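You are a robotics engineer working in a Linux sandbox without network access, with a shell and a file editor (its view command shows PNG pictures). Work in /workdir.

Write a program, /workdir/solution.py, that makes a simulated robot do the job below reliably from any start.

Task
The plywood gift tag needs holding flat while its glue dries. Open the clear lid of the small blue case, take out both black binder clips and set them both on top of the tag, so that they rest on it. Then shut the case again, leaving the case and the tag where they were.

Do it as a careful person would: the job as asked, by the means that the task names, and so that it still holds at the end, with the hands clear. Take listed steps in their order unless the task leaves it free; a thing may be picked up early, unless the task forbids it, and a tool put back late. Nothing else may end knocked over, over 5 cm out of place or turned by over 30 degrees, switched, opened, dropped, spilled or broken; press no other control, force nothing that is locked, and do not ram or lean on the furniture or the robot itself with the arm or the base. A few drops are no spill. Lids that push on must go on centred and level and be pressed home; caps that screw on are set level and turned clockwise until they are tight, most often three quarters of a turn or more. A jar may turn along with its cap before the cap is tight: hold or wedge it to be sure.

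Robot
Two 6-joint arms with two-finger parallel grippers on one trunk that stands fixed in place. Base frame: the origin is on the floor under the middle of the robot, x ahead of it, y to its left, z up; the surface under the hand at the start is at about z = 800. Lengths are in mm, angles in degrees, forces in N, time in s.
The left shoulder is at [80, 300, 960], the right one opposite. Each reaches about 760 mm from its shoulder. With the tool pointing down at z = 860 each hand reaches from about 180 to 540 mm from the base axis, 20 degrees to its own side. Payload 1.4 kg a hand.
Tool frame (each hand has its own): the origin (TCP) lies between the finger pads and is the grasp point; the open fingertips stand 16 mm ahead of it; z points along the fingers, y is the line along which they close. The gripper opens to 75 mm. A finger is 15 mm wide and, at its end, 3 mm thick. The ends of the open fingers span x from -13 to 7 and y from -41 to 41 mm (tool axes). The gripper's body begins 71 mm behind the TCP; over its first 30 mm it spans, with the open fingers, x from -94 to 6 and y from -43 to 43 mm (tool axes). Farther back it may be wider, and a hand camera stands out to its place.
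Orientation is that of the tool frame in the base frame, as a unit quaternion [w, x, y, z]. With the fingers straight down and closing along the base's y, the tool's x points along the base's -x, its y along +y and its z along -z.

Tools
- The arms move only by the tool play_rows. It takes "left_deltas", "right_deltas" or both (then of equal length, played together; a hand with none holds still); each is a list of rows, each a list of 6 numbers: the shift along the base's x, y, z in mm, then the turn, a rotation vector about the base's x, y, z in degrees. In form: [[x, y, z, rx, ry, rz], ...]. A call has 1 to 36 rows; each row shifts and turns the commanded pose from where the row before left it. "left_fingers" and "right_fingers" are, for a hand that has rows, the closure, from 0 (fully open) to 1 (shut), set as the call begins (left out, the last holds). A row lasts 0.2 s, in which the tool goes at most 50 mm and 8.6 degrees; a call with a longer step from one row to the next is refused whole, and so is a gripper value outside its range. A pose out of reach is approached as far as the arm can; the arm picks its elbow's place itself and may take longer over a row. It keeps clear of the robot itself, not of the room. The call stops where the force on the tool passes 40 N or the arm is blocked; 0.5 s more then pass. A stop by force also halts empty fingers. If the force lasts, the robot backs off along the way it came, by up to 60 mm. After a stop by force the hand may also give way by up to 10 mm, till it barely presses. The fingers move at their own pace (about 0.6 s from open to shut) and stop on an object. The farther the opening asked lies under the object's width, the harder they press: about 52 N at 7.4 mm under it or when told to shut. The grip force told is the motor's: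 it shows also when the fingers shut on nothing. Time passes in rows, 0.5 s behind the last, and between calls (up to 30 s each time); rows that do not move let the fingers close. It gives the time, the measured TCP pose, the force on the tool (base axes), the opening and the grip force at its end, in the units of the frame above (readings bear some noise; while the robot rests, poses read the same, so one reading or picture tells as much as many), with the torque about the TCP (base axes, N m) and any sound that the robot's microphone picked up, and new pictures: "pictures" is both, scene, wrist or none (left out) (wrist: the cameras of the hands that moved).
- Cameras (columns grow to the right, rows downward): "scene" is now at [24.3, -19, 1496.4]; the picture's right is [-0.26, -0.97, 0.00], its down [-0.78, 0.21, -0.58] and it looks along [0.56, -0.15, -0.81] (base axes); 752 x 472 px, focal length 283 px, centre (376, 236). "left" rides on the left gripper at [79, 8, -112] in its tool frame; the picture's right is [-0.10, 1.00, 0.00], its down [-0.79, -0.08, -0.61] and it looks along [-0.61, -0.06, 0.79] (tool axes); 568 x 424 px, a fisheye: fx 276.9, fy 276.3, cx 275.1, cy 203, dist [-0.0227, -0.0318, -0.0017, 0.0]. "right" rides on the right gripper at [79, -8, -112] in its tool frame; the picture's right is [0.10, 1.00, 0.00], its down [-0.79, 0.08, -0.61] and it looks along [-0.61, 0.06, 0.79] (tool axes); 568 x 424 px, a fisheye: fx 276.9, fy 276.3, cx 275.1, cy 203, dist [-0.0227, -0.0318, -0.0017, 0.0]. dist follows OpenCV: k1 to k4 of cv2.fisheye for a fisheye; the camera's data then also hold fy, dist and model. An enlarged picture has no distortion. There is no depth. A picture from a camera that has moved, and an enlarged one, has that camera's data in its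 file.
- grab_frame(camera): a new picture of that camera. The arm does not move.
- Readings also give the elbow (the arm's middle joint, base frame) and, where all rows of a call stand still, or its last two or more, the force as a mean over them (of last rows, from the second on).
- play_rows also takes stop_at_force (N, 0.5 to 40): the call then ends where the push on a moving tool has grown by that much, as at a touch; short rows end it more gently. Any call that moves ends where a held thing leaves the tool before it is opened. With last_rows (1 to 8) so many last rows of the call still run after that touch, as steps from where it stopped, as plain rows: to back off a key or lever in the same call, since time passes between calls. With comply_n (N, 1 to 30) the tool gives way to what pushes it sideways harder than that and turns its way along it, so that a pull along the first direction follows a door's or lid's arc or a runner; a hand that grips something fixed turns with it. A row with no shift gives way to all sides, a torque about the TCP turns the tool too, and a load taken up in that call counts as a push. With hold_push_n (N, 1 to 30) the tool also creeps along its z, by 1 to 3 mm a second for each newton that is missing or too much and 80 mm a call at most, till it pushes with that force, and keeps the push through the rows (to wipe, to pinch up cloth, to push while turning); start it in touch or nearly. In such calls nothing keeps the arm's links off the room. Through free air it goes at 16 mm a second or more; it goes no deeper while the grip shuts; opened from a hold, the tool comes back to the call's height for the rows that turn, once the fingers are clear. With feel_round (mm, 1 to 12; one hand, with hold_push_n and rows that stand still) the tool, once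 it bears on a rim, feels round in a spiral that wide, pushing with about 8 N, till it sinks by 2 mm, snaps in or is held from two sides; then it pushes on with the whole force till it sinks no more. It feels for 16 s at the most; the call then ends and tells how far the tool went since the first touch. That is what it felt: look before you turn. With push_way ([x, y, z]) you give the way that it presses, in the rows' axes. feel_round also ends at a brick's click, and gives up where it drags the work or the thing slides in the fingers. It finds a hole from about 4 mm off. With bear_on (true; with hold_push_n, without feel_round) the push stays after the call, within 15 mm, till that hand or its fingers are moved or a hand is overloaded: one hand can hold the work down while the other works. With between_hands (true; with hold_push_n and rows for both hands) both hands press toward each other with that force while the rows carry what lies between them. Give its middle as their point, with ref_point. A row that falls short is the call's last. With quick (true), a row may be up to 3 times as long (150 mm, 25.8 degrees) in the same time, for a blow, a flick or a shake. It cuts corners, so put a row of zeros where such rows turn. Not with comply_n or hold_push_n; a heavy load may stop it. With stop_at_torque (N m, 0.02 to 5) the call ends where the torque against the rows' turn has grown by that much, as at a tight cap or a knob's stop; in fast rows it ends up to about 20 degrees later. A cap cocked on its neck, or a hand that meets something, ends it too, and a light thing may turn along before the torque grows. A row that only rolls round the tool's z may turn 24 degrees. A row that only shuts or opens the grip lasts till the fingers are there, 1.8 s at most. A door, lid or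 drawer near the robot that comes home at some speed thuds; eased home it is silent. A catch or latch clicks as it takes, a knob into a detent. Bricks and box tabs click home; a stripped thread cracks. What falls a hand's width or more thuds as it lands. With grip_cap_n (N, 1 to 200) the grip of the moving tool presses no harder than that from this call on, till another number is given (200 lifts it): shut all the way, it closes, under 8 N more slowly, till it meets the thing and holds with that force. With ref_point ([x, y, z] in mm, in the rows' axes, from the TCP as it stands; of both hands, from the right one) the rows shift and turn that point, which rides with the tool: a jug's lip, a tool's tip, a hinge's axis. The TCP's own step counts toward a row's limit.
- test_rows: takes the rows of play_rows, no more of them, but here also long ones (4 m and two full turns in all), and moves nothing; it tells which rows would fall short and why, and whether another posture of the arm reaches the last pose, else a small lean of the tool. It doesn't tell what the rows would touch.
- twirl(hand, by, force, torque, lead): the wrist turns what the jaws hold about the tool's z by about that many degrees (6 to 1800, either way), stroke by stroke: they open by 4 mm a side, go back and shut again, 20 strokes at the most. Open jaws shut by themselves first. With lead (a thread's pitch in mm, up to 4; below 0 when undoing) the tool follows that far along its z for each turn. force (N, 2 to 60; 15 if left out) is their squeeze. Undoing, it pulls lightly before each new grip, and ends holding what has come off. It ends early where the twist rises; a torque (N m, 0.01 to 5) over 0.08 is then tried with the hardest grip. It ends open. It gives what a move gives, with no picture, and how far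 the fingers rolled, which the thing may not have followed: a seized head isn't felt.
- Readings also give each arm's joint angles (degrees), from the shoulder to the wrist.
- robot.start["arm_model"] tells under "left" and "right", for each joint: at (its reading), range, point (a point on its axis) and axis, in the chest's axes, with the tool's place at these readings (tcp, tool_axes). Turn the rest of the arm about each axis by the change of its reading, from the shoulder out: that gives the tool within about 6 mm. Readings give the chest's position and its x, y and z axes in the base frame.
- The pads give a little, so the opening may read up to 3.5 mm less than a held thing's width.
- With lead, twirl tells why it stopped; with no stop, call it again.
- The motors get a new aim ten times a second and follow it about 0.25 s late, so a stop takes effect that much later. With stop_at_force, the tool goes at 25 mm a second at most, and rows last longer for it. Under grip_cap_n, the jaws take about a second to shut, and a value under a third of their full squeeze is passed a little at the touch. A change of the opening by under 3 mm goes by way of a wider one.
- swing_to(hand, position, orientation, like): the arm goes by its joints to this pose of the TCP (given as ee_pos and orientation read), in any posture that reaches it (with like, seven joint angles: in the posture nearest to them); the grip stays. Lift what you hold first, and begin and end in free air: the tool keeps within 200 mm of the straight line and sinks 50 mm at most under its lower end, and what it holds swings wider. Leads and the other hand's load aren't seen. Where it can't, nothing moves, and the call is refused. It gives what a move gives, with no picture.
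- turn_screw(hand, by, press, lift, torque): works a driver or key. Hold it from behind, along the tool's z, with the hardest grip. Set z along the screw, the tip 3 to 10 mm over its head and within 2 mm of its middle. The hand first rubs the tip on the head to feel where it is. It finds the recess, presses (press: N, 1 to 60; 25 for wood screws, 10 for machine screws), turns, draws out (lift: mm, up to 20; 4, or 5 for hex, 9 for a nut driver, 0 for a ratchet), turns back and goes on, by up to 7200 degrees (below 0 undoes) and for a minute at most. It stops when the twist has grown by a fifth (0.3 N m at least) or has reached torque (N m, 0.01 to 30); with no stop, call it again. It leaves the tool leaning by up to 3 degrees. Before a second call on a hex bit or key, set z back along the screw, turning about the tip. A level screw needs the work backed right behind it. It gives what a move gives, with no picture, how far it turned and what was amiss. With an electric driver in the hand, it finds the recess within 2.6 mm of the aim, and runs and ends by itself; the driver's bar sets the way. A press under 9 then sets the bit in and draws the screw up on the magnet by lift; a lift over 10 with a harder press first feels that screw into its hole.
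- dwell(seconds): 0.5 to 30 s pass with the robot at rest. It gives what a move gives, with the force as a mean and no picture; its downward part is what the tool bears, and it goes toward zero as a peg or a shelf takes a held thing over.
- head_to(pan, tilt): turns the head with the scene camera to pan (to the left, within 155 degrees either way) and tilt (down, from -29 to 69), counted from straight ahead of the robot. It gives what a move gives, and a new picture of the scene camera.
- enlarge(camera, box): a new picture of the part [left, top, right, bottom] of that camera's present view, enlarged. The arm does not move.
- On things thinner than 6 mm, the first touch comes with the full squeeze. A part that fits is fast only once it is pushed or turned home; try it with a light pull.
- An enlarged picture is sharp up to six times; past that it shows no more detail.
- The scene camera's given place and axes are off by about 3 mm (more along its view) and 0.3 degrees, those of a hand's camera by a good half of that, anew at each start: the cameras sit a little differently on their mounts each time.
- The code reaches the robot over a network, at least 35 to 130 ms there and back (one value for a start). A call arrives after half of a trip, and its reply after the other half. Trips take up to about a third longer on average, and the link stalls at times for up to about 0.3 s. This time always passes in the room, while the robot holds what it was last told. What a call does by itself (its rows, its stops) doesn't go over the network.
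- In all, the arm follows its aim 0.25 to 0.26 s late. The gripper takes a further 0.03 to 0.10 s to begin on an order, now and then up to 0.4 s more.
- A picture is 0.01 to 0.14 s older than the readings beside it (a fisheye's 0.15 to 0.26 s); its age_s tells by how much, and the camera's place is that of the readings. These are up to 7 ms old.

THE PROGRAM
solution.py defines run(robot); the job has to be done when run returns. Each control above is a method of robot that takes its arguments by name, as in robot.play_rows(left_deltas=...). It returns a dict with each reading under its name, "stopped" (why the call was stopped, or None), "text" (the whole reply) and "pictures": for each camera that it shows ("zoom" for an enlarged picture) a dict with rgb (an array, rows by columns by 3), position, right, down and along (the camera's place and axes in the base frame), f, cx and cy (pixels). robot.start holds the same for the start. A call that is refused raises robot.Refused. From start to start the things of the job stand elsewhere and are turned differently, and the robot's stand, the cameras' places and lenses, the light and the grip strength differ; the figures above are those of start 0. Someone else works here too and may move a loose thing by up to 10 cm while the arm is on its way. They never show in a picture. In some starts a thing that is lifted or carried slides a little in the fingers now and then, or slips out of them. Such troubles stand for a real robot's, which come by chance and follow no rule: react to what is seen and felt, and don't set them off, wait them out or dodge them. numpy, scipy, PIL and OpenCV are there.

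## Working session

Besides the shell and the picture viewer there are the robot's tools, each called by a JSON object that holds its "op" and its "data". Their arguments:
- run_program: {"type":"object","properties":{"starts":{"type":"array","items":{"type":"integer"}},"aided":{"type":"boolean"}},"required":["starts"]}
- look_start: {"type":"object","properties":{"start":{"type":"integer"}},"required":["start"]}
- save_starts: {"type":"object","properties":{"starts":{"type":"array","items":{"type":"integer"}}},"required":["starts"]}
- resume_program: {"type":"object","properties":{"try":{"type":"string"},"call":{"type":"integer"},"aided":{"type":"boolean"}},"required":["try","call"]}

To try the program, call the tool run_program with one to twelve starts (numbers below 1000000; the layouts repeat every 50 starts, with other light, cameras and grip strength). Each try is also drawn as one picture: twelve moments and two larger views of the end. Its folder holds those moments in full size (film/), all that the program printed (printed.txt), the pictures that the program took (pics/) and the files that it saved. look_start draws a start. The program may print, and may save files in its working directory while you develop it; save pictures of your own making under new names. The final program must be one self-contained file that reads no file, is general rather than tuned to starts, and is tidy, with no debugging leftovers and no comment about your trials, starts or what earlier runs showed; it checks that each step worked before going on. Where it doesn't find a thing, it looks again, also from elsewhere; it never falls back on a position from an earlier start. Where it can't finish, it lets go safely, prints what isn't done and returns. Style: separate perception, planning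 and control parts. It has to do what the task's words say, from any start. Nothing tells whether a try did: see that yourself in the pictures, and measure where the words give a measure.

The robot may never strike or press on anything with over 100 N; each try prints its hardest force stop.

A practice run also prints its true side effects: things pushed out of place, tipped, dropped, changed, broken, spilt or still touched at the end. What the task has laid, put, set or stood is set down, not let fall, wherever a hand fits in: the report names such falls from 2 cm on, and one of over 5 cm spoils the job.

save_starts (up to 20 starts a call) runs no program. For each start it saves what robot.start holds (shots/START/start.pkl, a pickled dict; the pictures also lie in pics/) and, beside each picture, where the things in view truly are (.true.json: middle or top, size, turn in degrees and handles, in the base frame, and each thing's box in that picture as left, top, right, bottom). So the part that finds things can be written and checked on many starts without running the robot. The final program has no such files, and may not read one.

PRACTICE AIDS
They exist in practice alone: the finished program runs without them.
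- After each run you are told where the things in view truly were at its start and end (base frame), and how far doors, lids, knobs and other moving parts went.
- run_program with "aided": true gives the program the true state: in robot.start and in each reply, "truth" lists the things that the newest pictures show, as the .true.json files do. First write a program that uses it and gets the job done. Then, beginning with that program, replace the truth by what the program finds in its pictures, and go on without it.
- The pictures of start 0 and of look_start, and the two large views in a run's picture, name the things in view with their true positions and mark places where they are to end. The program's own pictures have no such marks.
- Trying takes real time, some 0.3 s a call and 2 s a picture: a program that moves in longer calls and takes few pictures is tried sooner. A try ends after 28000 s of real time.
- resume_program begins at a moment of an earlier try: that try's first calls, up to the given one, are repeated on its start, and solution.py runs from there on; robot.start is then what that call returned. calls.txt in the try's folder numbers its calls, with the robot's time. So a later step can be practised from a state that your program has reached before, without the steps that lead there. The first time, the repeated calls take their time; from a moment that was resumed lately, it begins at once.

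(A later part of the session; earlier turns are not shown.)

View /workdir/m.png

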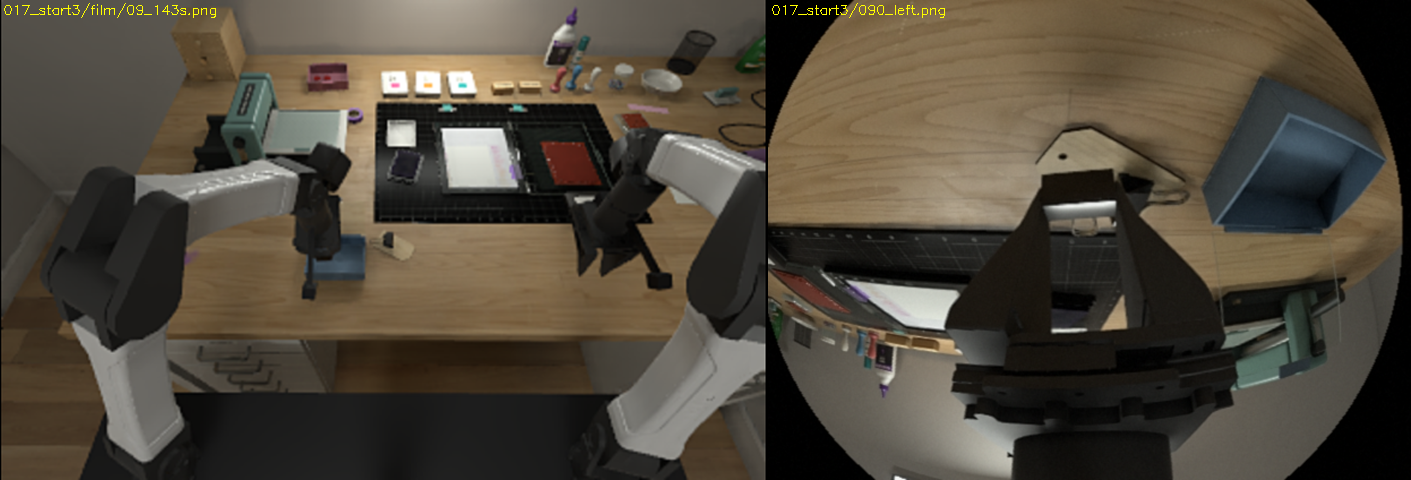

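```bash
cd /workdir/dev; wc -l p*.py dbg2.py; cat b.sh; cat p5_plan.py
```

```text
  164 p1_geom.py
  121 p2_things.py
  288 p3_percept.py
  242 p4_find.py
  130 p5_control.py
  286 p5_plan.py
  316 p6_control.py
   72 dbg2.py
 1619 total
#!/bin/sh
cd /workdir/dev
if [ "$1" = final ]; then cat p0_head.py p1_geom.py p2_things.py p3_percept.py p4_find.py p5_plan.py p6_control.py > ../solution.py
else cat p1_geom.py p2_things.py p3_percept.py p4_find.py p5_plan.py p6_control.py dbg2.py > ../solution.py; fi
python3 -m py_compile ../solution.py && echo built
# ---------------------------------------------------------------- planning: keeping clear
# A block is a frame, half its size in x and y, and the height of its top; it reaches all the way down.

STEP, HOVER = 14.0, 32.0
PICK_OPENING, RELEASE_OPENING, LID_OPENING = 41.0, 38.0, 48.0
TABLE_BLOCK = (np.eye(4), (2000, 2000), TABLE + TAG_Z)


def clip_blocks(clip):
    return [(clip @ flat(-16.3, 0, 0, 0), (10.7, 16), clip[2, 3] + 17),
            (clip @ flat(-3.5, 0, 0, 0), (2.5, 10), clip[2, 3] + 8),
            (clip @ flat(12, 0, 0, 0), (13, 6.8), clip[2, 3] + 8)]


def blocks_of(scene):
    case, wall, rim = scene.case, CASE_WALL / 2, TABLE + CASE_Z
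    blocks = [(case @ flat(s * (CASE_X - wall), 0, 0, 0), (wall, CASE_Y), rim) for s in (1, -1)]
    blocks += [(case @ flat(0, s * (CASE_Y - wall), 0, 0), (CASE_X, wall), rim) for s in (1, -1)]
    slope = np.radians(scene.lid)
    for radius in np.arange(5, TAB_END, 10):
        x, y, z = lid_point(case, scene.lid, radius)
        half = (5 * abs(np.cos(slope)) + 1, CASE_Y if radius < LID_LENGTH else TAB_WIDTH / 2)
        blocks.append((flat(x, y, yaw_of(case)), half, z + 5 * np.sin(slope) + 1))
    return blocks + [block for clip in scene.clips for block in clip_blocks(clip)]


def clearance(points, blocks):
    """The least distance of a set of points, or of each of several sets, from the blocks."""
    least = np.full(points.shape[:-2], 1e3)
    for frame, half, top in blocks:
        gaps = np.concatenate([np.abs(apply(inverse(frame), points)[..., :2]) - half, points[..., 2:] - top], -1)
        distances = np.linalg.norm(np.maximum(gaps, 0), axis=-1) + np.minimum(gaps.max(-1), 0)
        least = np.minimum(least, distances.min(-1))
    return least


def raised(T, height):
    return shifted(T, [0, 0, height])


def reaches(model, poses, room=5):
    joints = None
    for T in poses:
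        joints = model.joints_for(T, joints, room)
        if joints is None:
            return False
    return True


def route(model, stops, body, blocks, margin, ceiling=1100.0):
    """Poses through the stops, as the joints would go, lifted just enough to keep the body clear; or None."""
    start, goal = stops[0], stops[-1]
    joints = [model.joints_for(T, room=0) for T in stops]
    if any(q is None for q in joints):
        return None
    poses = [start]
    for A, B, first, last in zip(stops, stops[1:], joints, joints[1:]):
        length = max(np.linalg.norm(B[:3, 3] - A[:3, 3]), 160 * np.linalg.norm(turn_between(A, B)))
        poses += [model.pose_at(q) for q in np.linspace(first, last, int(length / STEP) + 2)[1:]]
    heights, floors = np.arange(min(start[2, 3], goal[2, 3]), max(ceiling, start[2, 3], goal[2, 3]) + 1), []
    for T in poses:
        points = apply(T, body) - [0, 0, T[2, 3]]
        if clearance(points + [0, 0, heights[-1]], blocks) < margin:
            return None
        floors.append(heights[bisect_left(heights, margin, key=lambda z: clearance(points + [0, 0, z], blocks))])
    apart = np.maximum(np.abs(np.subtract.outer(*[np.arange(len(poses))] * 2)) - 3, 0)
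    levels = np.maximum((floors - 0.5 * STEP * apart).max(1), np.linspace(start[2, 3], goal[2, 3], len(poses)))
    poses = [raised(T, z - T[2, 3]) for T, z in zip(poses, levels)]
    path = straight(start, poses[0], 7) + poses[1:] + straight(poses[-1], goal, 7)
    return path if reaches(model, path, 2) else None


def straight(start, goal, pace):
    """Poses on the straight way to the goal, at most pace mm apart, easing off at the end."""
    length = max(np.linalg.norm(goal[:3, 3] - start[:3, 3]), 220 * np.linalg.norm(turn_between(start, goal)))
    left, step, path = 0.0, min(pace, 1.5), []
    while not path or left < length:
        path.append(blend(start, goal, 1 - left / max(length, 1e-6)))
        left, step = left + step, min(pace, 2.2 * step)
    return path[::-1]


# ---------------------------------------------------------------- planning: the lid
# The case is light and slides at a touch. So the lid is lifted on one finger, slid under its tab. To shut it, the
# open fingers draw it forward as far as it stays up by itself; from there it is let down by its tab, held lightly.

LID_SHUT, LID_RESTS, LID_PINCHED, LID_OPEN = 5.0, 72.0, 79.0, 105.0


@dataclass
class Stroke:
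    """A swing of the lid to an angle: the way, in the case's frame, of one point of the left hand."""

    lid: float
    way: list
    point: tuple
    pitches: tuple
    entry: tuple = (0, 0, HOVER)
    roll: float = 0.0
    pinch: bool = False

    def path(self, case, hand, pitch):
        """The hand's poses, from where it hovers before the way to the way's end."""
        side = 1 if hand == "left" else -1
        return [tool_pose(position, yaw_of(case), pitch, np.multiply(self.point, (1, side, 1)), side * self.roll)
                for position in apply(case, [np.add(self.way[0], self.entry), *self.way])]


def arc(first, last, radius, easing):
    """Points about the hinge between two angles, ever closer together toward the end."""
    left, angles = 0.0, []
    while left < abs(last - first):
        angles.append(last - np.sign(last - first) * left)
        left += min(3, 0.4 + easing * left)
    return [lid_point(np.eye(4), angle, radius) for angle in [first, *angles[::-1]]]


def opening_stroke(lid):
    way = arc(max(lid - 15, 18), LID_OPEN, LID_LENGTH - 11, 0.6)
    if lid < LID_SHUT:
        way = [(-CASE_X - 1, 0, z) for z in range(19, 40, 3)] + list(np.linspace((-CASE_X, 0, 40), way[0], 6)) + way[1:]
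    return Stroke(LID_OPEN, way, (0, -LID_OPENING / 2, TIP[2]), (60, 55, 65, 70), (-28, 0, 16), roll=90)


def closing_stroke(lid):
    if lid < LID_PINCHED:
        return Stroke(0, arc(lid, 0.5, TAB_END + 0.3, 0.08), (0, 0, 12.5), (30, 35, 40, 45, 50), pinch=True)
    return Stroke(LID_RESTS, arc(lid + 12, LID_RESTS, LID_LENGTH, 0.6), (6, 0, 2), (20, 25, 30, 35, 40, 45, 50, 55))


def lookout(case):
    """Where a hand's camera sees the case well, clear of the lid at any angle."""
    return tool_pose(apply(case, [-62, 0, 70]), yaw_of(case), 30, TIP)


def plan_stroke(models, case, stroke):
    """The hand, and the pitch, for a stroke."""
    for room in (7, 3):
        for hand, model in models.items():
            for pitch in stroke.pitches:
                path = stroke.path(case, hand, pitch)
                if reaches(model, [lookout(case), raised(path[0], 15), *path, raised(path[-1], HOVER + 5)], room):
                    return hand, pitch
    raise Trouble("no hand reaches the lid")


# ---------------------------------------------------------------- planning: the clips

# Points of a clip, and how far outside the tag's outline each may lie while the clip rests on the tag.
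FOOTING = np.array([[0, 0, 0], [-17, 0, 0], [-26.5, 0, 0], [-26.5, 16, 0], [-26.5, -16, 0], [24, 0, 0]])
LEEWAY = np.array([-6, -4, 4, 9, 9, 13])
# Where the second clip can lie from the first, with room for the fingers between.
NEIGHBOURS = [(x, side * y, 0) for x, y in ((0, 46), (-10, 46), (-20, 46), (-36, 29), (-42, 28)) for side in (1, -1)]
ROOMY = 5.0


@dataclass
class Grip:
    """A hold across a clip's width: the hand's pitch, its heading from the handles', and how far the clip has slid."""

    hand: str
    pitch: float
    heading: float
    sag: float = 0.0

    def tool(self, clip):
        tip = apply(clip, [-17.5, 0, 2.5 + 6 * np.sin(np.radians(self.pitch)) + self.sag])
        return tool_pose(tip, yaw_of(clip) + self.heading, self.pitch, TIP)

    def held(self):
        """The clip's pose in the tool frame."""
        return inverse(self.tool(np.eye(4)))

    def body(self):
        """Points of the hand and of the clip in it, with room for the clip to slide."""
        return np.vstack([hand_points(CLIP_WIDTH), apply(self.held(), CLIP_UNDERSIDE - [0, 0, 7])])


GRIPS = [Grip(hand, pitch, heading)
         for heading in (0, 180) for pitch in (20, 25, 15, 30, 10, 35, 5, 0) for hand in ("left", "right")]


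def slack(tag, footings):
    """By how many mm a clip could be off and still rest on the tag, from its footing points."""
    return (LEEWAY - off_tag(apply(inverse(tag), footings))).min(-1)


def rests_on(tag, clip):
    return slack(tag, apply(clip, FOOTING)) > 0


def slots(scene):
    """Places on the tag for the next clip, best first: a score, its pose, and that of a clip still to follow."""
    tag, found = scene.tag, []
    taken = [block for clip in scene.clips if rests_on(tag, clip) for block in clip_blocks(clip)]
    spots = apply(tag, lattice(np.arange(-37.5, 38, 1.5), np.arange(-19.5, 20, 1.5), [TAG_Z]))
    body = np.vstack([apply(Grip("", 20, heading).tool(np.eye(4)), hand_points(RELEASE_OPENING)) for heading in (0, 180)]
                     + [CLIP_UNDERSIDE])
    body = body[body[:, 2] < 20]
    for yaw in yaw_of(tag) + np.arange(0, 360, 10):
        turned = flat(0, 0, yaw, 0)
        scores = slack(tag, spots[:, None] + apply(turned, FOOTING))
        near, scores = spots[scores > 0], scores[scores > 0]
        if taken:
            options = [(np.minimum(scores, clearance(near[:, None] + apply(turned, body), taken)), None)]
        else:
            options = [(np.minimum(scores, slack(tag, near[:, None] + apply(turned, FOOTING + step))), step)
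                       for step in NEIGHBOURS]
        for values, step in options:
            if values.max() > 1:
                slot = shifted(turned, near[values.argmax()])
                found.append((values.max(), slot, None if step is None else shifted(slot, apply(turned, step))))
    return sorted(found, key=lambda entry: -entry[0])


class ClipPlanner:
    """Finds how to bring one clip to the tag: at once, or by way of a place on the table for a better grip."""

    def __init__(self, models, scene):
        """The scene holds the other clip only."""
        self.models, self.scene, self.blocks = models, scene, blocks_of(scene)
        self.slots = slots(scene)

    def room(self, grip, clip, opening=PICK_OPENING):
        """The hand's clearance when it holds a clip lying there; far below zero where it does not reach."""
        tool = grip.tool(clip)
        if not reaches(self.models[grip.hand], [tool, raised(tool, HOVER + 10)], 7):
            return -1e3
        return clearance(apply(tool, hand_points(opening)), self.blocks)

    def carry(self, grip, start, place, height=48):
        """A way for a held clip to above a place, no higher than height, round the lid if need be; or None."""
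        goal, back = raised(grip.tool(place), 24), -self.scene.case[:3, 0]
        ceiling = grip.tool(flat(0, 0, 0))[2, 3] + height
        lifted = raised(start, ceiling - 5 - start[2, 3])
        for detour in ([], [shifted(lifted, 30 * back)], [shifted(lifted, 50 * back), shifted(goal, 40 * back)]):
            path = route(self.models[grip.hand], [start, *detour, goal], grip.body(), self.blocks + [TABLE_BLOCK], 8,
                         ceiling)
            if path:
                return path
        return None

    def slot_for(self, grip, least, start=None):
        """The best place on the tag for this grip, if one scores at least so much."""
        for score, slot, following in self.slots:
            if score < least:
                break
            if (all(self.room(grip, place, RELEASE_OPENING) > min(score, 3) - 1 for place in (slot, following)
                    if place is not None) and (start is None or self.carry(grip, start, slot))):
                return slot
        return None

    def relay(self, clip, picks, placers, bare):
        """A grip and a bare place on the table from which one of the placers can take the clip on."""
        spots = [spot for spot in bare if clearance(spot[None], self.blocks) > 45
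                 and off_tag(apply(inverse(self.scene.tag), spot)) > 45 and np.linalg.norm(spot - clip[:3, 3]) > 30]
        spots.sort(key=lambda spot: sum(np.linalg.norm(spot - thing[:3, 3]) ** 2 for thing in (clip, self.scene.tag)))
        for spot in spots[:60]:
            for yaw in (0, -20, 20, -45, 45, -70, 70):
                place = flat(*spot[:2], yaw)
                if any(self.room(grip, place) > 10 for grip in placers[:4]):
                    for grip in picks[:4]:
                        if self.room(grip, place) > 10 and self.carry(grip, grip.tool(clip), place):
                            return grip, place
        return None

    def plan(self, clip, bare):
        """The grip on the clip, and where to set it down."""
        rooms = [self.room(grip, clip) for grip in GRIPS]
        picks = [grip for grip, room in zip(GRIPS, rooms) if room > max(min(max(rooms), 4.5) - 1, -3)]
        if not picks:
            raise Trouble("no hand can take hold of a clip where it lies")
        best = self.slots[0][0] if self.slots else 0
        for least in (min(best - 0.5, ROOMY + 1), ROOMY - 1.5, 1):
            for grip in picks:
                slot = self.slot_for(grip, least, grip.tool(clip))
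                if slot is not None:
                    return grip, slot
            if least < ROOMY:
                placers = [grip for grip in GRIPS if self.slot_for(grip, least) is not None]
                way = placers and self.relay(clip, picks, placers, bare)
                if way:
                    return way
        raise Trouble("no hand can bring a clip to the tag")
```

```bash
cd /workdir/dev; cat p6_control.py
```

```text
# ---------------------------------------------------------------- control: one arm


class Arm:
    """Moves a hand to true poses, allowing for the friction in its joints."""

    LAG = np.radians([0.2, 0.62, 0.35, 0.27, 0.27, 0.28])
    LEVER = np.array([500, 500, 400, 240, 200, 60.0])

    def __init__(self, robot, hand):
        self.robot, self.hand = robot, hand
        self.chain = Chain(robot.start, hand)
        self.model = TrueChain(self.chain)
        self.read(robot.start)
        self.command, self.way, self.droop = self.joints, np.zeros(6), np.zeros(6)
        self.grip = None

    def read(self, reply):
        w, x, y, z = reply[f"{self.hand}_orientation"]
        self.reading = pose(Rotation.from_quat([x, y, z, w]).as_matrix(), reply[f"{self.hand}_ee_pos"])
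        told = np.radians(np.array(reply[f"{self.hand}_joint angles"])[self.chain.used])
        solved = self.chain.solve(self.reading, told)
        self.joints = told if solved is None else solved
        self.opening = reply[f"{self.hand}_grip_width"]

    def pose(self):
        return self.model.pose_at(self.joints)

    def miss(self, goal):
        return goal[:3, 3] - self.pose()[:3, 3]

    def play(self, commands, opening=None, **options):
        """Plays one row for each set of joint angles."""
        poses = [self.chain.forward(self.command)]
        for joints in commands:
            A, B = poses[-1], self.chain.forward(joints)
            parts = 1 + int(max(np.linalg.norm(B[:3, 3] - A[:3, 3]) / 48, np.linalg.norm(turn_between(A, B)) / 0.145))
            poses += [blend(A, B, (k + 1) / parts) for k in range(parts)]
        rows = [np.r_[B[:3, 3] - A[:3, 3], np.degrees(turn_between(A, B))].tolist() for A, B in zip(poses, poses[1:])]
        if opening is not None:
            options[f"{self.hand}_fingers"] = float(np.clip(1 - opening / FULL_OPENING, 0, 1))
        for first in range(0, len(rows), 36):
            try:
                reply = self.robot.play_rows(**{f"{self.hand}_deltas": rows[first:first + 36]}, **options)
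            except self.robot.Refused as refusal:
                raise Trouble(f"a move was refused ({refusal})") from refusal
            self.read(reply)
            if reply["stopped"]:
                self.command, self.way, self.droop = self.joints, np.zeros(6), np.zeros(6)
                raise Trouble(f"the {self.hand} hand was stopped ({reply['stopped']})")
        self.command = commands[-1]

    def follow(self, path, **options):
        """Goes through true poses, one a row, with each joint's command ahead by what its friction holds back."""
        joints = mark = self.joints
        way, commands = self.way, []
        for goal in path:
            joints = self.model.joints_for(goal, joints, 0)
            if joints is None:
                raise Trouble(f"the {self.hand} hand cannot reach {goal[:3, 3].round()}")
            moved = np.abs(joints - mark) * self.LEVER > 0.25
            way, mark = np.where(moved, np.sign(joints - mark), way), np.where(moved, joints, mark)
            commands.append(joints + self.droop + self.LAG * way)
        self.way = way
        self.play(commands, **options)
        miss = np.clip(self.miss(path[-1]), -2, 2)
        self.droop = 0.9 * self.droop + 0.25 * np.linalg.pinv(self.chain.levers(self.joints), 0.1) @ miss

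    def move(self, goal, pace, **options):
        self.follow(straight(self.pose(), goal, pace), **options)

    def settle(self, goal, tolerance=1.4):
        """Closes what is left of the way, with joints that need not reverse if it can."""
        for _ in range(4):
            miss = self.miss(goal)
            if np.linalg.norm(miss) < tolerance:
                break
            way = np.where(self.way == 0, 1, self.way)
            J = self.chain.levers(self.joints) * way
            costs = np.diag([60.0] * 6 + [140.0] * 6)
            onward, back = nnls(np.vstack([np.hstack([J, -J]), costs]), np.r_[miss, np.zeros(12)])[0].reshape(2, 6)
            reverse = back * self.LEVER > 0.7
            command = self.command + way * (0.8 * onward - reverse * (0.8 * back + 1.5 * self.LAG))
            command = self.joints + self.droop + np.clip(command - self.joints - self.droop, -0.035, 0.035)
            self.way = np.where(reverse, -way, way)
            self.play([self.command + share * (command - self.command) for share in (0.5, 0.85, 1)])

    def lower(self, goal):
        """Comes down to a pose that should be free."""
        self.move(goal, 5, stop_at_force=25)
        if np.linalg.norm(self.miss(goal)) > 7:
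            raise Trouble(f"the {self.hand} hand met something on its way down")
        self.settle(goal)

    def open(self, opening):
        self.grip = None
        self.play([self.command] * 4, opening, grip_cap_n=200)

    def clasp(self, width, force):
        """Shuts the fingers on a thing of that width."""
        self.play([self.command] * 8, 0, grip_cap_n=force)
        self.check_hold(width)

    def holds(self, width):
        return width - 4 < self.opening < width + 2.5

    def check_hold(self, width):
        if not self.holds(width):
            raise Trouble(f"the {self.hand} hand does not hold what it should")


# ---------------------------------------------------------------- control: the job


class Job:
    """Looks, does the next thing that the scene calls for, and looks again, till all is done."""

    PARKS = ((360, 380, 900), (290, 400, 900), (330, 450, 920))
    STEPS, MISHAPS = 30, 10

    def __init__(self, robot):
        self.robot, self.eyes = robot, Eyes(robot)
        self.arms = {hand: Arm(robot, hand) for hand in ("left", "right")}
        self.models = {hand: arm.model for hand, arm in self.arms.items()}
        self.scene, self.outlook, self.haunts = None, 0, []

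    def prepare(self):
        first = {hand: arm.joints for hand, arm in self.arms.items()}
        for hand, arm in self.arms.items():
            self.eyes.calibrate(hand, arm.reading, arm.opening)
            self.park(arm)
        self.eyes.survey(self.outlook)
        for hand, model in self.models.items():
            _, tool = self.eyes.locate(hand, model.pose_at(first[hand]), self.robot.start["pictures"][hand])
            if tool is not None:
                model.learn(first[hand], tool)

    def travel(self, arm, goal, opening=None):
        """Takes an empty hand over the things to a pose."""
        blocks = [TABLE_BLOCK] + (blocks_of(self.scene) if self.scene else [])
        path = route(arm.model, [arm.pose(), goal], hand_points(max(arm.opening, opening or 0)), blocks, 12)
        if path is None:
            raise Trouble(f"the {arm.hand} hand finds no way to {goal[:3, 3].round()}")
        arm.follow(path, opening=opening)

    def parking(self, arm):
        x, y, z = self.PARKS[self.outlook % len(self.PARKS)]
        return tool_pose((x, y if arm.hand == "left" else -y, z), 0, 0)

    def park(self, arm):
        if np.linalg.norm(arm.miss(self.parking(arm))) > 25:
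            self.travel(arm, self.parking(arm))

    def let_go(self, arm, opening):
        """Opens the fingers and lifts them clear."""
        arm.open(opening)
        arm.move(raised(arm.pose(), HOVER), 7)

    def look(self):
        """Brings the scene up to date, with the hands out of the way; from elsewhere if something is missing."""
        for attempt in range(len(self.PARKS)):
            if attempt:
                self.outlook += 1
            for arm in self.arms.values():
                self.park(arm)
            if attempt:
                self.eyes.survey(self.outlook)
            scene = self.eyes.look(self.scene, self.haunts)
            if scene and (len(scene.clips) == 2 or scene.lid < LID_OPEN - 10):
                self.scene, self.haunts = scene, []
                return
        raise Lost("the case, the tag or a clip is not to be seen")

    def sight(self, arm):
        """Sets the hand's pose right by its camera, and gives that camera's view."""
        view, tool = self.eyes.locate(arm.hand, arm.pose())
        if tool is not None:
            arm.model.learn(arm.joints, tool)
        return view

    def confirm(self, arm, name, frame, guess, least):
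        """A thing's pose by the hand's camera, if it is still where it was."""
        edges = self.eyes.past_fingers(arm.hand, self.sight(arm), arm.opening, guess[:3, 3])
        found, score = edges.fit(frame, guess, 6)
        if score < least:
            raise Trouble(f"the {name} is not where it was")
        return found

    def swing_lid(self, stroke):
        hand, pitch = plan_stroke(self.models, self.scene.case, stroke)
        arm = self.arms[hand]
        self.travel(arm, lookout(self.scene.case), LID_OPENING)
        case = self.scene.case = self.confirm(arm, "case", CASE_EDGES, self.scene.case, Eyes.CASE_SCORE)
        hover, first, *path = stroke.path(case, hand, pitch)
        self.travel(arm, hover)
        self.sight(arm)
        arm.lower(first)
        if stroke.pinch:
            arm.clasp(TAB_WIDTH, 3)
        arm.follow(path)
        self.scene.lid = stroke.lid
        self.let_go(arm, LID_OPENING)

    def move_clip(self, clip):
        scene = self.scene
        rest = replace(scene, clips=[other for other in scene.clips if other is not clip])
        planner = ClipPlanner(self.models, rest)
        grip, place = planner.plan(clip, bare_spots(self.eyes.overview()))
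        arm = self.arms[grip.hand]
        self.travel(arm, raised(grip.tool(clip), HOVER + 10), PICK_OPENING)
        clip = self.confirm(arm, "clip", CLIP_EDGES, clip, Eyes.CLIP_SCORE - 0.14)
        arm.lower(grip.tool(clip))
        arm.clasp(CLIP_WIDTH, 40)
        arm.grip, self.haunts = grip, [place]
        lifted = raised(grip.tool(clip), CASE_Z + 13 if in_case(scene.case, clip[:3, 3]) else 24)
        arm.move(lifted, 7)
        grip, place = self.deliver(arm, self.watch(arm, grip), planner, place)
        goal = grip.tool(place)
        arm.lower(raised(goal, 5))
        arm.move(goal, 2, stop_at_force=25)
        scene.clips = rest.clips + [place]
        self.let_go(arm, RELEASE_OPENING)

    def watch(self, arm, grip):
        """The grip as it is now, for a clip may slide in the fingers."""
        arm.check_hold(CLIP_WIDTH)
        sag = self.eyes.sag(arm.hand, arm.reading, arm.opening, replace(grip, sag=0).held())
        return grip if sag is None else replace(grip, sag=sag)

    def deliver(self, arm, grip, planner, place):
        """Carries the held clip to above its place; gives the grip, and the place by the hand's camera."""
        for _ in range(3):
            path = planner.carry(grip, arm.pose(), place) or planner.carry(grip, arm.pose(), place, 120)
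            if path is None:
                raise Trouble("no way leads to the clip's place")
            arm.follow(path)
            grip = self.watch(arm, grip)
            view, tag = self.sight(arm), planner.scene.tag
            if not rests_on(tag, place):
                break
            edges = self.eyes.past_fingers(arm.hand, view, arm.opening, tag[:3, 3], grip.held())
            found, score = edges.fit(TAG_EDGES, tag, 6)
            if score > Eyes.TAG_SCORE - 0.1:
                return grip, found @ inverse(tag) @ place
            guess, _ = spot_tag(view, tag[:2, 3] - 120, tag[:2, 3] + 120)
            found, score = (None, 0) if guess is None else fit_tag(edges, guess)
            if score < Eyes.TAG_SCORE:
                break
            self.scene.tag = found
            planner = ClipPlanner(self.models, replace(planner.scene, tag=found))
            slot = planner.slot_for(grip, 2, arm.pose())
            if slot is None:
                break
            place = slot
        return grip, place

    def withdraw(self):
        """After a mishap: sets down what a hand still holds, and lifts the hands clear."""
        for arm in self.arms.values():
            with suppress(Trouble):
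                if arm.grip and arm.holds(CLIP_WIDTH):
                    clip = (arm.pose() @ arm.grip.held())[:3, 3]
                    height = clip[2] - ground(self.scene.case, self.scene.tag, clip)
                    arm.move(raised(arm.pose(), -height), 3, stop_at_force=8)
            with suppress(Trouble):
                if np.linalg.norm(arm.miss(self.parking(arm))) > 25:
                    self.let_go(arm, max(arm.opening, PICK_OPENING))

    def next_step(self):
        """Does the next thing; tells whether there was any."""
        scene = self.scene
        loose = [clip for clip in scene.clips if not rests_on(scene.tag, clip)]
        outside = [clip for clip in loose if not in_case(scene.case, clip[:3, 3])]
        if len(scene.clips) == 2 and not loose:
            if scene.lid < LID_SHUT:
                return False
            self.swing_lid(closing_stroke(scene.lid))
        elif outside:
            self.move_clip(outside[0])
        elif scene.lid < LID_OPEN - 10:
            self.swing_lid(opening_stroke(scene.lid))
        else:
            self.move_clip(min(loose, key=lambda clip: np.linalg.norm(clip[:3, 3] - scene.tag[:3, 3])))
        return True

    def do(self):
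        self.prepare()
        mishaps = 0
        for _ in range(self.STEPS):
            try:
                self.look()
                if not self.next_step():
                    return
            except Trouble as trouble:
                mishaps += 1
                if mishaps > self.MISHAPS:
                    raise
                print("Looking again, as", trouble)
                self.withdraw()
        raise Trouble("the steps do not bring the job to its end")

    def left_undone(self):
        scene = self.scene
        placed = sum(rests_on(scene.tag, clip) for clip in scene.clips) if scene else 0
        lid = "open" if scene and scene.lid > LID_SHUT else "shut"
        return f"{2 - placed} of the two clips not on the tag, the case {lid}"


def run(robot):
    job = Job(robot)
    try:
        job.do()
        print("Done: both clips rest on the tag and the case is shut.")
    except (Trouble, Lost) as reason:
        job.withdraw()
        print(f"Not done, as {reason}. Last seen: {job.left_undone()}.")
```

```bash
cd /workdir/dev; cat p1_geom.py p2_things.py; cat dbg2.py
```

```text
from bisect import bisect_left
from contextlib import suppress
from dataclasses import dataclass, replace

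import cv2
import numpy as np
from scipy.optimize import least_squares, nnls
from scipy.spatial.transform import Rotation

# ---------------------------------------------------------------- geometry

TABLE = 800.0


class Trouble(Exception):
    """A step could not be done."""


class Lost(Exception):
    """A thing could not be found."""


def pose(rotation, position):
    T = np.eye(4)
    T[:3, :3] = rotation
    T[:3, 3] = position
    return T


def turn(vector):
    """Rotation matrix of a rotation vector in radians."""
    return cv2.Rodrigues(np.asarray(vector, float))[0]


def turn_between(A, B):
    """Rotation vector, in base axes, that turns pose A into pose B."""
    return Rotation.from_matrix(B[:3, :3] @ A[:3, :3].T).as_rotvec()


def apply(T, points):
    return np.asarray(points, float) @ T[:3, :3].T + T[:3, 3]


def inverse(T):
    return pose(T[:3, :3].T, -T[:3, :3].T @ T[:3, 3])


def shifted(T, shift):
    return pose(T[:3, :3], T[:3, 3] + shift)


def flat(x, y, yaw, z=TABLE):
    """Pose of a thing that lies flat; yaw in degrees."""
    return pose(turn([0, 0, np.radians(yaw)]), [x, y, z])


def yaw_of(T):
    return np.degrees(np.arctan2(T[1, 0], T[0, 0]))


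def wrap(degrees):
    return (degrees + 180) % 360 - 180


def blend(A, B, share):
    return pose(turn(share * turn_between(A, B)) @ A[:3, :3], A[:3, 3] + share * (B[:3, 3] - A[:3, 3]))


def tool_pose(position, yaw, pitch, point=(0, 0, 0), roll=0):
    """The tool heading along yaw, leaning forward by pitch and rolled about itself, with its point at position."""
    R = Rotation.from_euler("ZYZ", [yaw, 180 - pitch, roll], degrees=True).as_matrix()
    return pose(R, np.asarray(position, float) - R @ np.asarray(point, float))


def lattice(*values):
    """All combinations of the values, one a row."""
    return np.stack(np.meshgrid(*values, indexing="ij"), -1).reshape(-1, len(values)).astype(float)


class Chain:
    """Kinematics of one arm, in radians and in the base frame."""

    def __init__(self, start, hand):
        model = start["arm_model"][hand]
        self.used = [i for i, axis in enumerate(model["axis"]) if np.any(axis)]
        chest = pose(np.array(start["chest axes"]).T, start["chest position"])
        self.rest = np.radians(np.array(model["at"])[self.used])
        self.limits = np.radians(np.array(model["range"])[self.used])
        self.points = apply(chest, np.array(model["point"])[self.used])
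        axes = np.array(model["axis"])[self.used] @ chest[:3, :3].T
        self.axes = axes / np.linalg.norm(axes, axis=1, keepdims=True)
        self.tool = chest @ pose(Rotation.from_matrix(np.array(model["tool_axes"]).T).as_matrix(), model["tcp"])

    def links(self, q):
        """The tool's pose, and a point and the direction of each joint's axis."""
        T, points, axes = np.eye(4), [], []
        for point, axis, angle in zip(self.points, self.axes, q - self.rest):
            points.append(apply(T, point))
            axes.append(T[:3, :3] @ axis)
            R = turn(axis * angle)
            T = T @ pose(R, point - R @ point)
        return T @ self.tool, np.array(points), np.array(axes)

    def forward(self, q):
        return self.links(q)[0]

    def levers(self, q):
        """How the tool's position changes with each joint."""
        T, points, axes = self.links(q)
        return np.cross(axes, T[:3, 3] - points).T

    def solve(self, goal, q=None):
        """Joint angles that reach the pose, or None."""
        q = self.rest if q is None else q
        weight = np.array([1, 1, 1, 200, 200, 200.0])
        for _ in range(30):
            T, points, axes = self.links(q)
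            miss = weight * np.r_[goal[:3, 3] - T[:3, 3], turn_between(T, goal)]
            if np.linalg.norm(miss) < 0.02:
                return q
            J = weight[:, None] * np.vstack([np.cross(axes, T[:3, 3] - points).T, axes.T])
            step = np.linalg.solve(J.T @ J + 25 * np.eye(len(q)), J.T @ miss)
            q = q + step * min(1, 0.4 / np.abs(step).max())
        return None

    def room(self, q):
        """Degrees left to the nearest joint limit."""
        return np.degrees(np.minimum(q - self.limits[:, 0], self.limits[:, 1] - q)).min()


class TrueChain:
    """Where the tool truly is at given joint readings: an offset in each joint, and a shift of the whole."""

    def __init__(self, chain):
        self.chain = chain
        self.sightings, self.fault, self.leftover = [], np.zeros(9), (np.eye(3), np.zeros(3))

    def modelled(self, joints, fault):
        return shifted(self.chain.forward(joints + fault[:6]), fault[6:])

    def pose_at(self, joints):
        T = self.modelled(joints, self.fault)
        return pose(self.leftover[0] @ T[:3, :3], T[:3, 3] + self.leftover[1])

    def joints_for(self, goal, near=None, room=2):
        """The joint readings at which the tool stands at the goal, with room degrees to spare; or None."""
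        T = pose(self.leftover[0].T @ goal[:3, :3], goal[:3, 3] - self.leftover[1] - self.fault[6:])
        joints = self.chain.solve(T, (self.chain.rest if near is None else near) + self.fault[:6])
        return None if joints is None or self.chain.room(joints - self.fault[:6]) < room else joints - self.fault[:6]

    def learn(self, joints, seen):
        """Takes in where the tool was seen to stand at these readings."""
        self.sightings.append((joints, seen))

        def misses(fault):
            pairs = [(self.modelled(q, fault), T) for q, T in self.sightings[-12:]]
            return np.r_[np.ravel([np.r_[T[:3, 3] - M[:3, 3], 200 * turn_between(M, T)] for M, T in pairs]),
                         fault[:6] / np.radians([0.7, 0.7, 1, 3, 3, 3]), fault[6:] / 15]

        self.fault = least_squares(misses, self.fault, loss="soft_l1", x_scale=[0.01] * 6 + [3] * 3).x
        model = self.modelled(joints, self.fault)
        self.leftover = (turn(turn_between(model, seen)), seen[:3, 3] - model[:3, 3])


# ---------------------------------------------------------------- the things' shapes
# Each thing's frame has its origin under its middle, on what it stands on.

UP = (0, 0, 1)


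class Wireframe:
    """Points along a thing's edges, from lines of corners, each with the normal of the face it borders."""

    def __init__(self, lines, spacing):
        rows = []
        for corners, normal in lines:
            corners = np.array(corners, float)
            for a, b in zip(corners, corners[1:]):
                length = np.linalg.norm(b - a)
                count = max(1, round(length / spacing))
                rows += [(a + (b - a) * (k + 0.5) / count, (b - a) / length, normal) for k in range(count)]
        self.points, self.directions, self.normals = np.array(rows).transpose(1, 0, 2)


def prism(corners, height):
    """Edge lines of an upright prism over corners given anticlockwise."""
    sides = list(zip(corners, corners[1:] + corners[:1]))
    return [([(*a, height), (*b, height)], UP) for a, b in sides] + [
        ([(*a, height), (*a, 0), (*b, 0), (*b, height)], (b[1] - a[1], a[0] - b[0], 0)) for a, b in sides]


def rectangle(x, y):
    return [(-x, -y), (x, -y), (x, y), (-x, y)]


# The case: x runs from the tab toward the hinge.
CASE_X, CASE_Y, CASE_Z, CASE_WALL = 45.0, 60.0, 30.0, 2.2
CASE_BODY = lattice((-CASE_X, CASE_X), (-CASE_Y, CASE_Y), (0, CASE_Z))
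CASE_MOUTH = lattice((CASE_WALL - CASE_X, CASE_X - CASE_WALL), (CASE_WALL - CASE_Y, CASE_Y - CASE_WALL), (CASE_Z,))
CASE_EDGES = Wireframe(prism(rectangle(CASE_X, CASE_Y), CASE_Z)
                       + prism(rectangle(CASE_X - CASE_WALL, CASE_Y - CASE_WALL), CASE_Z)[:4], 4)
HINGE = np.array([46.0, 0.0, 31.0])
HINGE_BAR = np.array([HINGE + [2.5 * np.cos(a), y, 2.5 * np.sin(a)]
                      for a in np.arange(0, 6.28, 0.785) for y in (-50, 50)])
LID_LENGTH, TAB_END, TAB_WIDTH = 91.0, 99.2, 32.0
TAB_EDGES = Wireframe([([(-45, 16, 32), (-53.2, 16, 32), (-53.2, -16, 32), (-45, -16, 32)], UP)], 1)

# A clip: x runs from its spine toward the wire handles; it lies on the spine's edge and the handles' tip.
CLIP_WIDTH = 32.0
SPINE_TOP, SPINE_FOOT, PLATE_END, JAW = (-25.1, 16.3), (-26.9, 0.7), (-9.8, 14.6), (-5.7, 6.5)
HANDLE = [(-5.7, 12, 7), (-1, 5.5, 6.3), (21, 6, 3.8), (24.3, 3, 3.5)]


def clip_line(*corners):
    return [(x, side * CLIP_WIDTH / 2, z) for (x, z), side in corners]


CLIP_EDGES = Wireframe(
    [(clip_line((SPINE_TOP, 1), (PLATE_END, 1), (PLATE_END, -1), (SPINE_TOP, -1), (SPINE_TOP, 1)), UP),
     (clip_line((SPINE_TOP, 1), (SPINE_FOOT, 1), (SPINE_FOOT, -1), (SPINE_TOP, -1)), (-1, 0, 0.1)),
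     (clip_line((JAW, 1), (JAW, -1)), (0.9, 0, 0.4)),
     (HANDLE + [(x, -y, z) for x, y, z in HANDLE[::-1]], UP)]
    + [(clip_line((SPINE_TOP, s), (JAW, s), (SPINE_FOOT, s)), (0, s, 0)) for s in (1, -1)], 2)
CLIP_PLATE = np.array([-17.5, 0, 15.5])
CLIP_UNDERSIDE = np.vstack([lattice(np.linspace(-27, -6, 5), np.linspace(-16, 16, 7), [0]),
                            lattice(np.linspace(-1, 25, 6), (-6, 6), [0])])

# The tag: x runs toward the end with the hole.
TAG_Z = 3.0
TAG_CORNERS = [(-42, -24), (32, -24), (42, -14), (42, 14), (32, 24), (-42, 24)]
TAG_EDGES = Wireframe([(line, normal) for line, normal in prism(TAG_CORNERS, TAG_Z)[:6]]
                      + [(line[1:3], normal) for line, normal in prism(TAG_CORNERS, TAG_Z)[6:]]
                      + [([(33 + 2.5 * np.cos(a), 2.5 * np.sin(a), TAG_Z) for a in np.linspace(0, 6.28, 9)], UP)], 3)


# The hand, in the tool frame.
FULL_OPENING = 75.0
TIP = (0, 0, 16)
HOUSING = np.vstack([lattice(np.linspace(-94, 6, 8), np.linspace(-43, 43, 7), (-71, -101)),
                     lattice(np.linspace(61, 97, 4), np.linspace(-26, 26, 5), (-94, -130))])


def finger(opening, side):
    """Points on both faces of a finger."""
    return np.array([(x, side * (opening / 2 + y), TIP[2] - back)
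                     for back in (0, 4, 8, 13, 18, 24, 30, 38, 48, 60, 75)
                     for x in np.linspace(-5.5 - 1.07 * back, 6, 3 + min(back, 30) // 4)
                     for y in (0, np.interp(back, (0, 27, 75), (2.6, 7, 24)))])


def hand_points(opening):
    return np.vstack([finger(opening, 1), finger(opening, -1), HOUSING])


@dataclass
class Scene:
    """The poses of the things, and the lid's angle."""

    case: np.ndarray
    lid: float
    tag: np.ndarray
    clips: list


def lid_point(case, angle, radius, across=0.0):
    """The point of the lid at that distance from the hinge."""
    angle = np.radians(angle)
    return apply(case, HINGE + [-radius * np.cos(angle), across, radius * np.sin(angle)])


def off_tag(points):
    """How far points, given in the tag's frame, lie outside its outline; negative inside."""
    x, y = points[..., 0], np.abs(points[..., 1])
    return np.max([np.abs(x) - 42, y - 24, (x + y - 56) / np.sqrt(2)], 0)


def in_case(case, points):
    return (np.abs(apply(inverse(case), points)[..., :2]) < (CASE_X, CASE_Y)).all(-1)


def ground(case, tag, points):
    """The height of what a thing at these points would lie on."""
    return TABLE + 2.0 * in_case(case, points) + TAG_Z * (off_tag(apply(inverse(tag), points)) < 0)



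# ---- development wrapper
import pickle, time as _time, traceback, builtins
np.set_printoptions(precision=1,suppress=True,linewidth=200)
def say(*a):
    with open('say.txt','a') as f: builtins.print(*[np.round(x,2 if isinstance(x,float) else 1) if isinstance(x,(np.ndarray,float,np.floating)) else x for x in a],file=f)
class Spy:
    def __init__(s,robot):
        s.r=robot; s.start=robot.start; s.Refused=robot.Refused; s.log=[('start',{},robot.start)]; s.notes=[]; s.t=0
    def __getattr__(s,n):
        def f(**k):
            r=getattr(s.r,n)(**k); s.log.append((n,k,r)); s.t=r.get('time',s.t)
            if r.get('stopped'): say('  #%d STOP'%(len(s.log)-1),r['stopped'])
            for l in r['text'].split('\n'):
                if 'sound' in l or 'heard' in l: say('  #%d'%(len(s.log)-1),l)
            return r
        return f
    def dump(s):
        pickle.dump(s.log,open('log.pkl','wb')); pickle.dump(s.notes,open('notes.pkl','wb'))
SPY=[None]
def n_(): return '#%d t%.0f'%(len(SPY[0].log)-1,SPY[0].t)
def P(T): return None if T is None else np.r_[T[:3,3],yaw_of(T)].round(1)
def S_(s): return None if s is None else 'case %s lid %.1f tag %s clips %s'%(P(s.case),s.lid,P(s.tag),[str(P(c)) for c in s.clips])
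def wrap_(cls,name,before=None,after=None):
    old=getattr(cls,name) if cls else globals()[name]
    def new(*a,**k):
        if before: before(*a,**k)
        t=_time.process_time(); r=old(*a,**k)
        if after: after(r,_time.process_time()-t,*a,**k)
        return r
    if cls: setattr(cls,name,new)
    else: globals()[name]=new
def truth_():
    for n,k,r in SPY[0].log[::-1]:
        if r.get('truth') is not None: return r['truth']
def note_(kind,**k): SPY[0].notes.append((kind,len(SPY[0].log)-1,k))
def _ex(r,t,self,*a):
    say(n_(),'examine %.1fs'%t,S_(r)); note_('examine',scene=r and vars(replace(r)),advance=self.advance)
wrap_(Eyes,'examine',after=_ex)
wrap_(None,'find_clips',after=lambda r,t,*a: say('     find_clips',[(str(P(c)),round(float(s),2)) for c,s in r]))
wrap_(None,'fit_tag',after=lambda r,t,*a: say('     fit_tag',P(r[0]),float(r[1])))
wrap_(Eyes,'survey',after=lambda r,t,self,a: say(n_(),'survey',a,'advance',self.advance))
wrap_(None,'camera_mount',after=lambda r,t,view,tool,o: say('     mount',None if r is None else r[:3,3]))
def _loc(r,t,self,view,guess):
    say('     locate n=%.0f shift'%r[1],r[0][:3,3]-guess[:3,3],np.degrees(turn_between(guess,r[0]))); note_('locate',camera=r[0],n=r[1])
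wrap_(TableMap,'locate',after=_loc)
def _fit(r,t,self,frame,guess,reach=8,turns=None):
    if reach==6:
        kind='case' if frame is CASE_EDGES else 'clip' if frame is CLIP_EDGES else 'tag'
        say('     hand fit',kind,P(guess),'->',P(r[0]),float(r[1])); note_('fit',what=kind,guess=guess,found=r[0],score=r[1],camera=self.view.pose)
wrap_(Edges,'fit',after=_fit)
wrap_(ClipPlanner,'plan',after=lambda r,t,self,clip,bare: say(n_(),'plan %.1fs'%t,r[0],'room %.1f'%self.room(r[0],clip),'to',P(r[1]),'slack %.1f'%slack(self.scene.tag,apply(r[1],FOOTING)),'bare',len(bare)))
wrap_(None,'plan_stroke',after=lambda r,t,m,c,s: say(n_(),'stroke',r,'0 -> %.0f'%(s.lid),'pinch' if s.pinch else ''))
def _fo(r,t,self,path,**k):
    rep=SPY[0].log[-1][2]
    say('  ',n_(),'follow',self.hand,len(path),'to',P(path[-1]),'miss',self.miss(path[-1]),'rot',np.degrees(turn_between(self.pose(),path[-1])),'F',np.array(rep[self.hand+'_force']),'w',self.opening)
    note_('follow',hand=self.hand,goal=path[-1],pose=self.pose())
wrap_(Arm,'follow',after=_fo)
wrap_(Arm,'settle',after=lambda r,t,self,goal,*a: say('  ',n_(),'settled miss',self.miss(goal)))
wrap_(Arm,'check_hold',before=lambda self,w: say('  ',n_(),'hold',self.opening))
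wrap_(None,'held_sag',after=lambda r,t,*a: say('     sag %.1f score %.2f'%r,'%.1fs'%t))
wrap_(Arm,'play',after=lambda r,t,self,c,*a,**k: note_('play',hand=self.hand,command=self.command,joints=self.joints,way=self.way,droop=self.droop,n=len(c),commands=np.array(c)))
wrap_(Job,'withdraw',before=lambda self: say(n_(),'WITHDRAW'))
_run=run
def print(*a):
    say(n_(),'PRINT',*a); builtins.print(*a)
def run(robot):
    SPY[0]=Spy(robot)
    try: _run(SPY[0])
    except Exception:
        say(traceback.format_exc()); print('EXC',traceback.format_exc()[-600:])
    say(n_(),'END'); SPY[0].dump()
```

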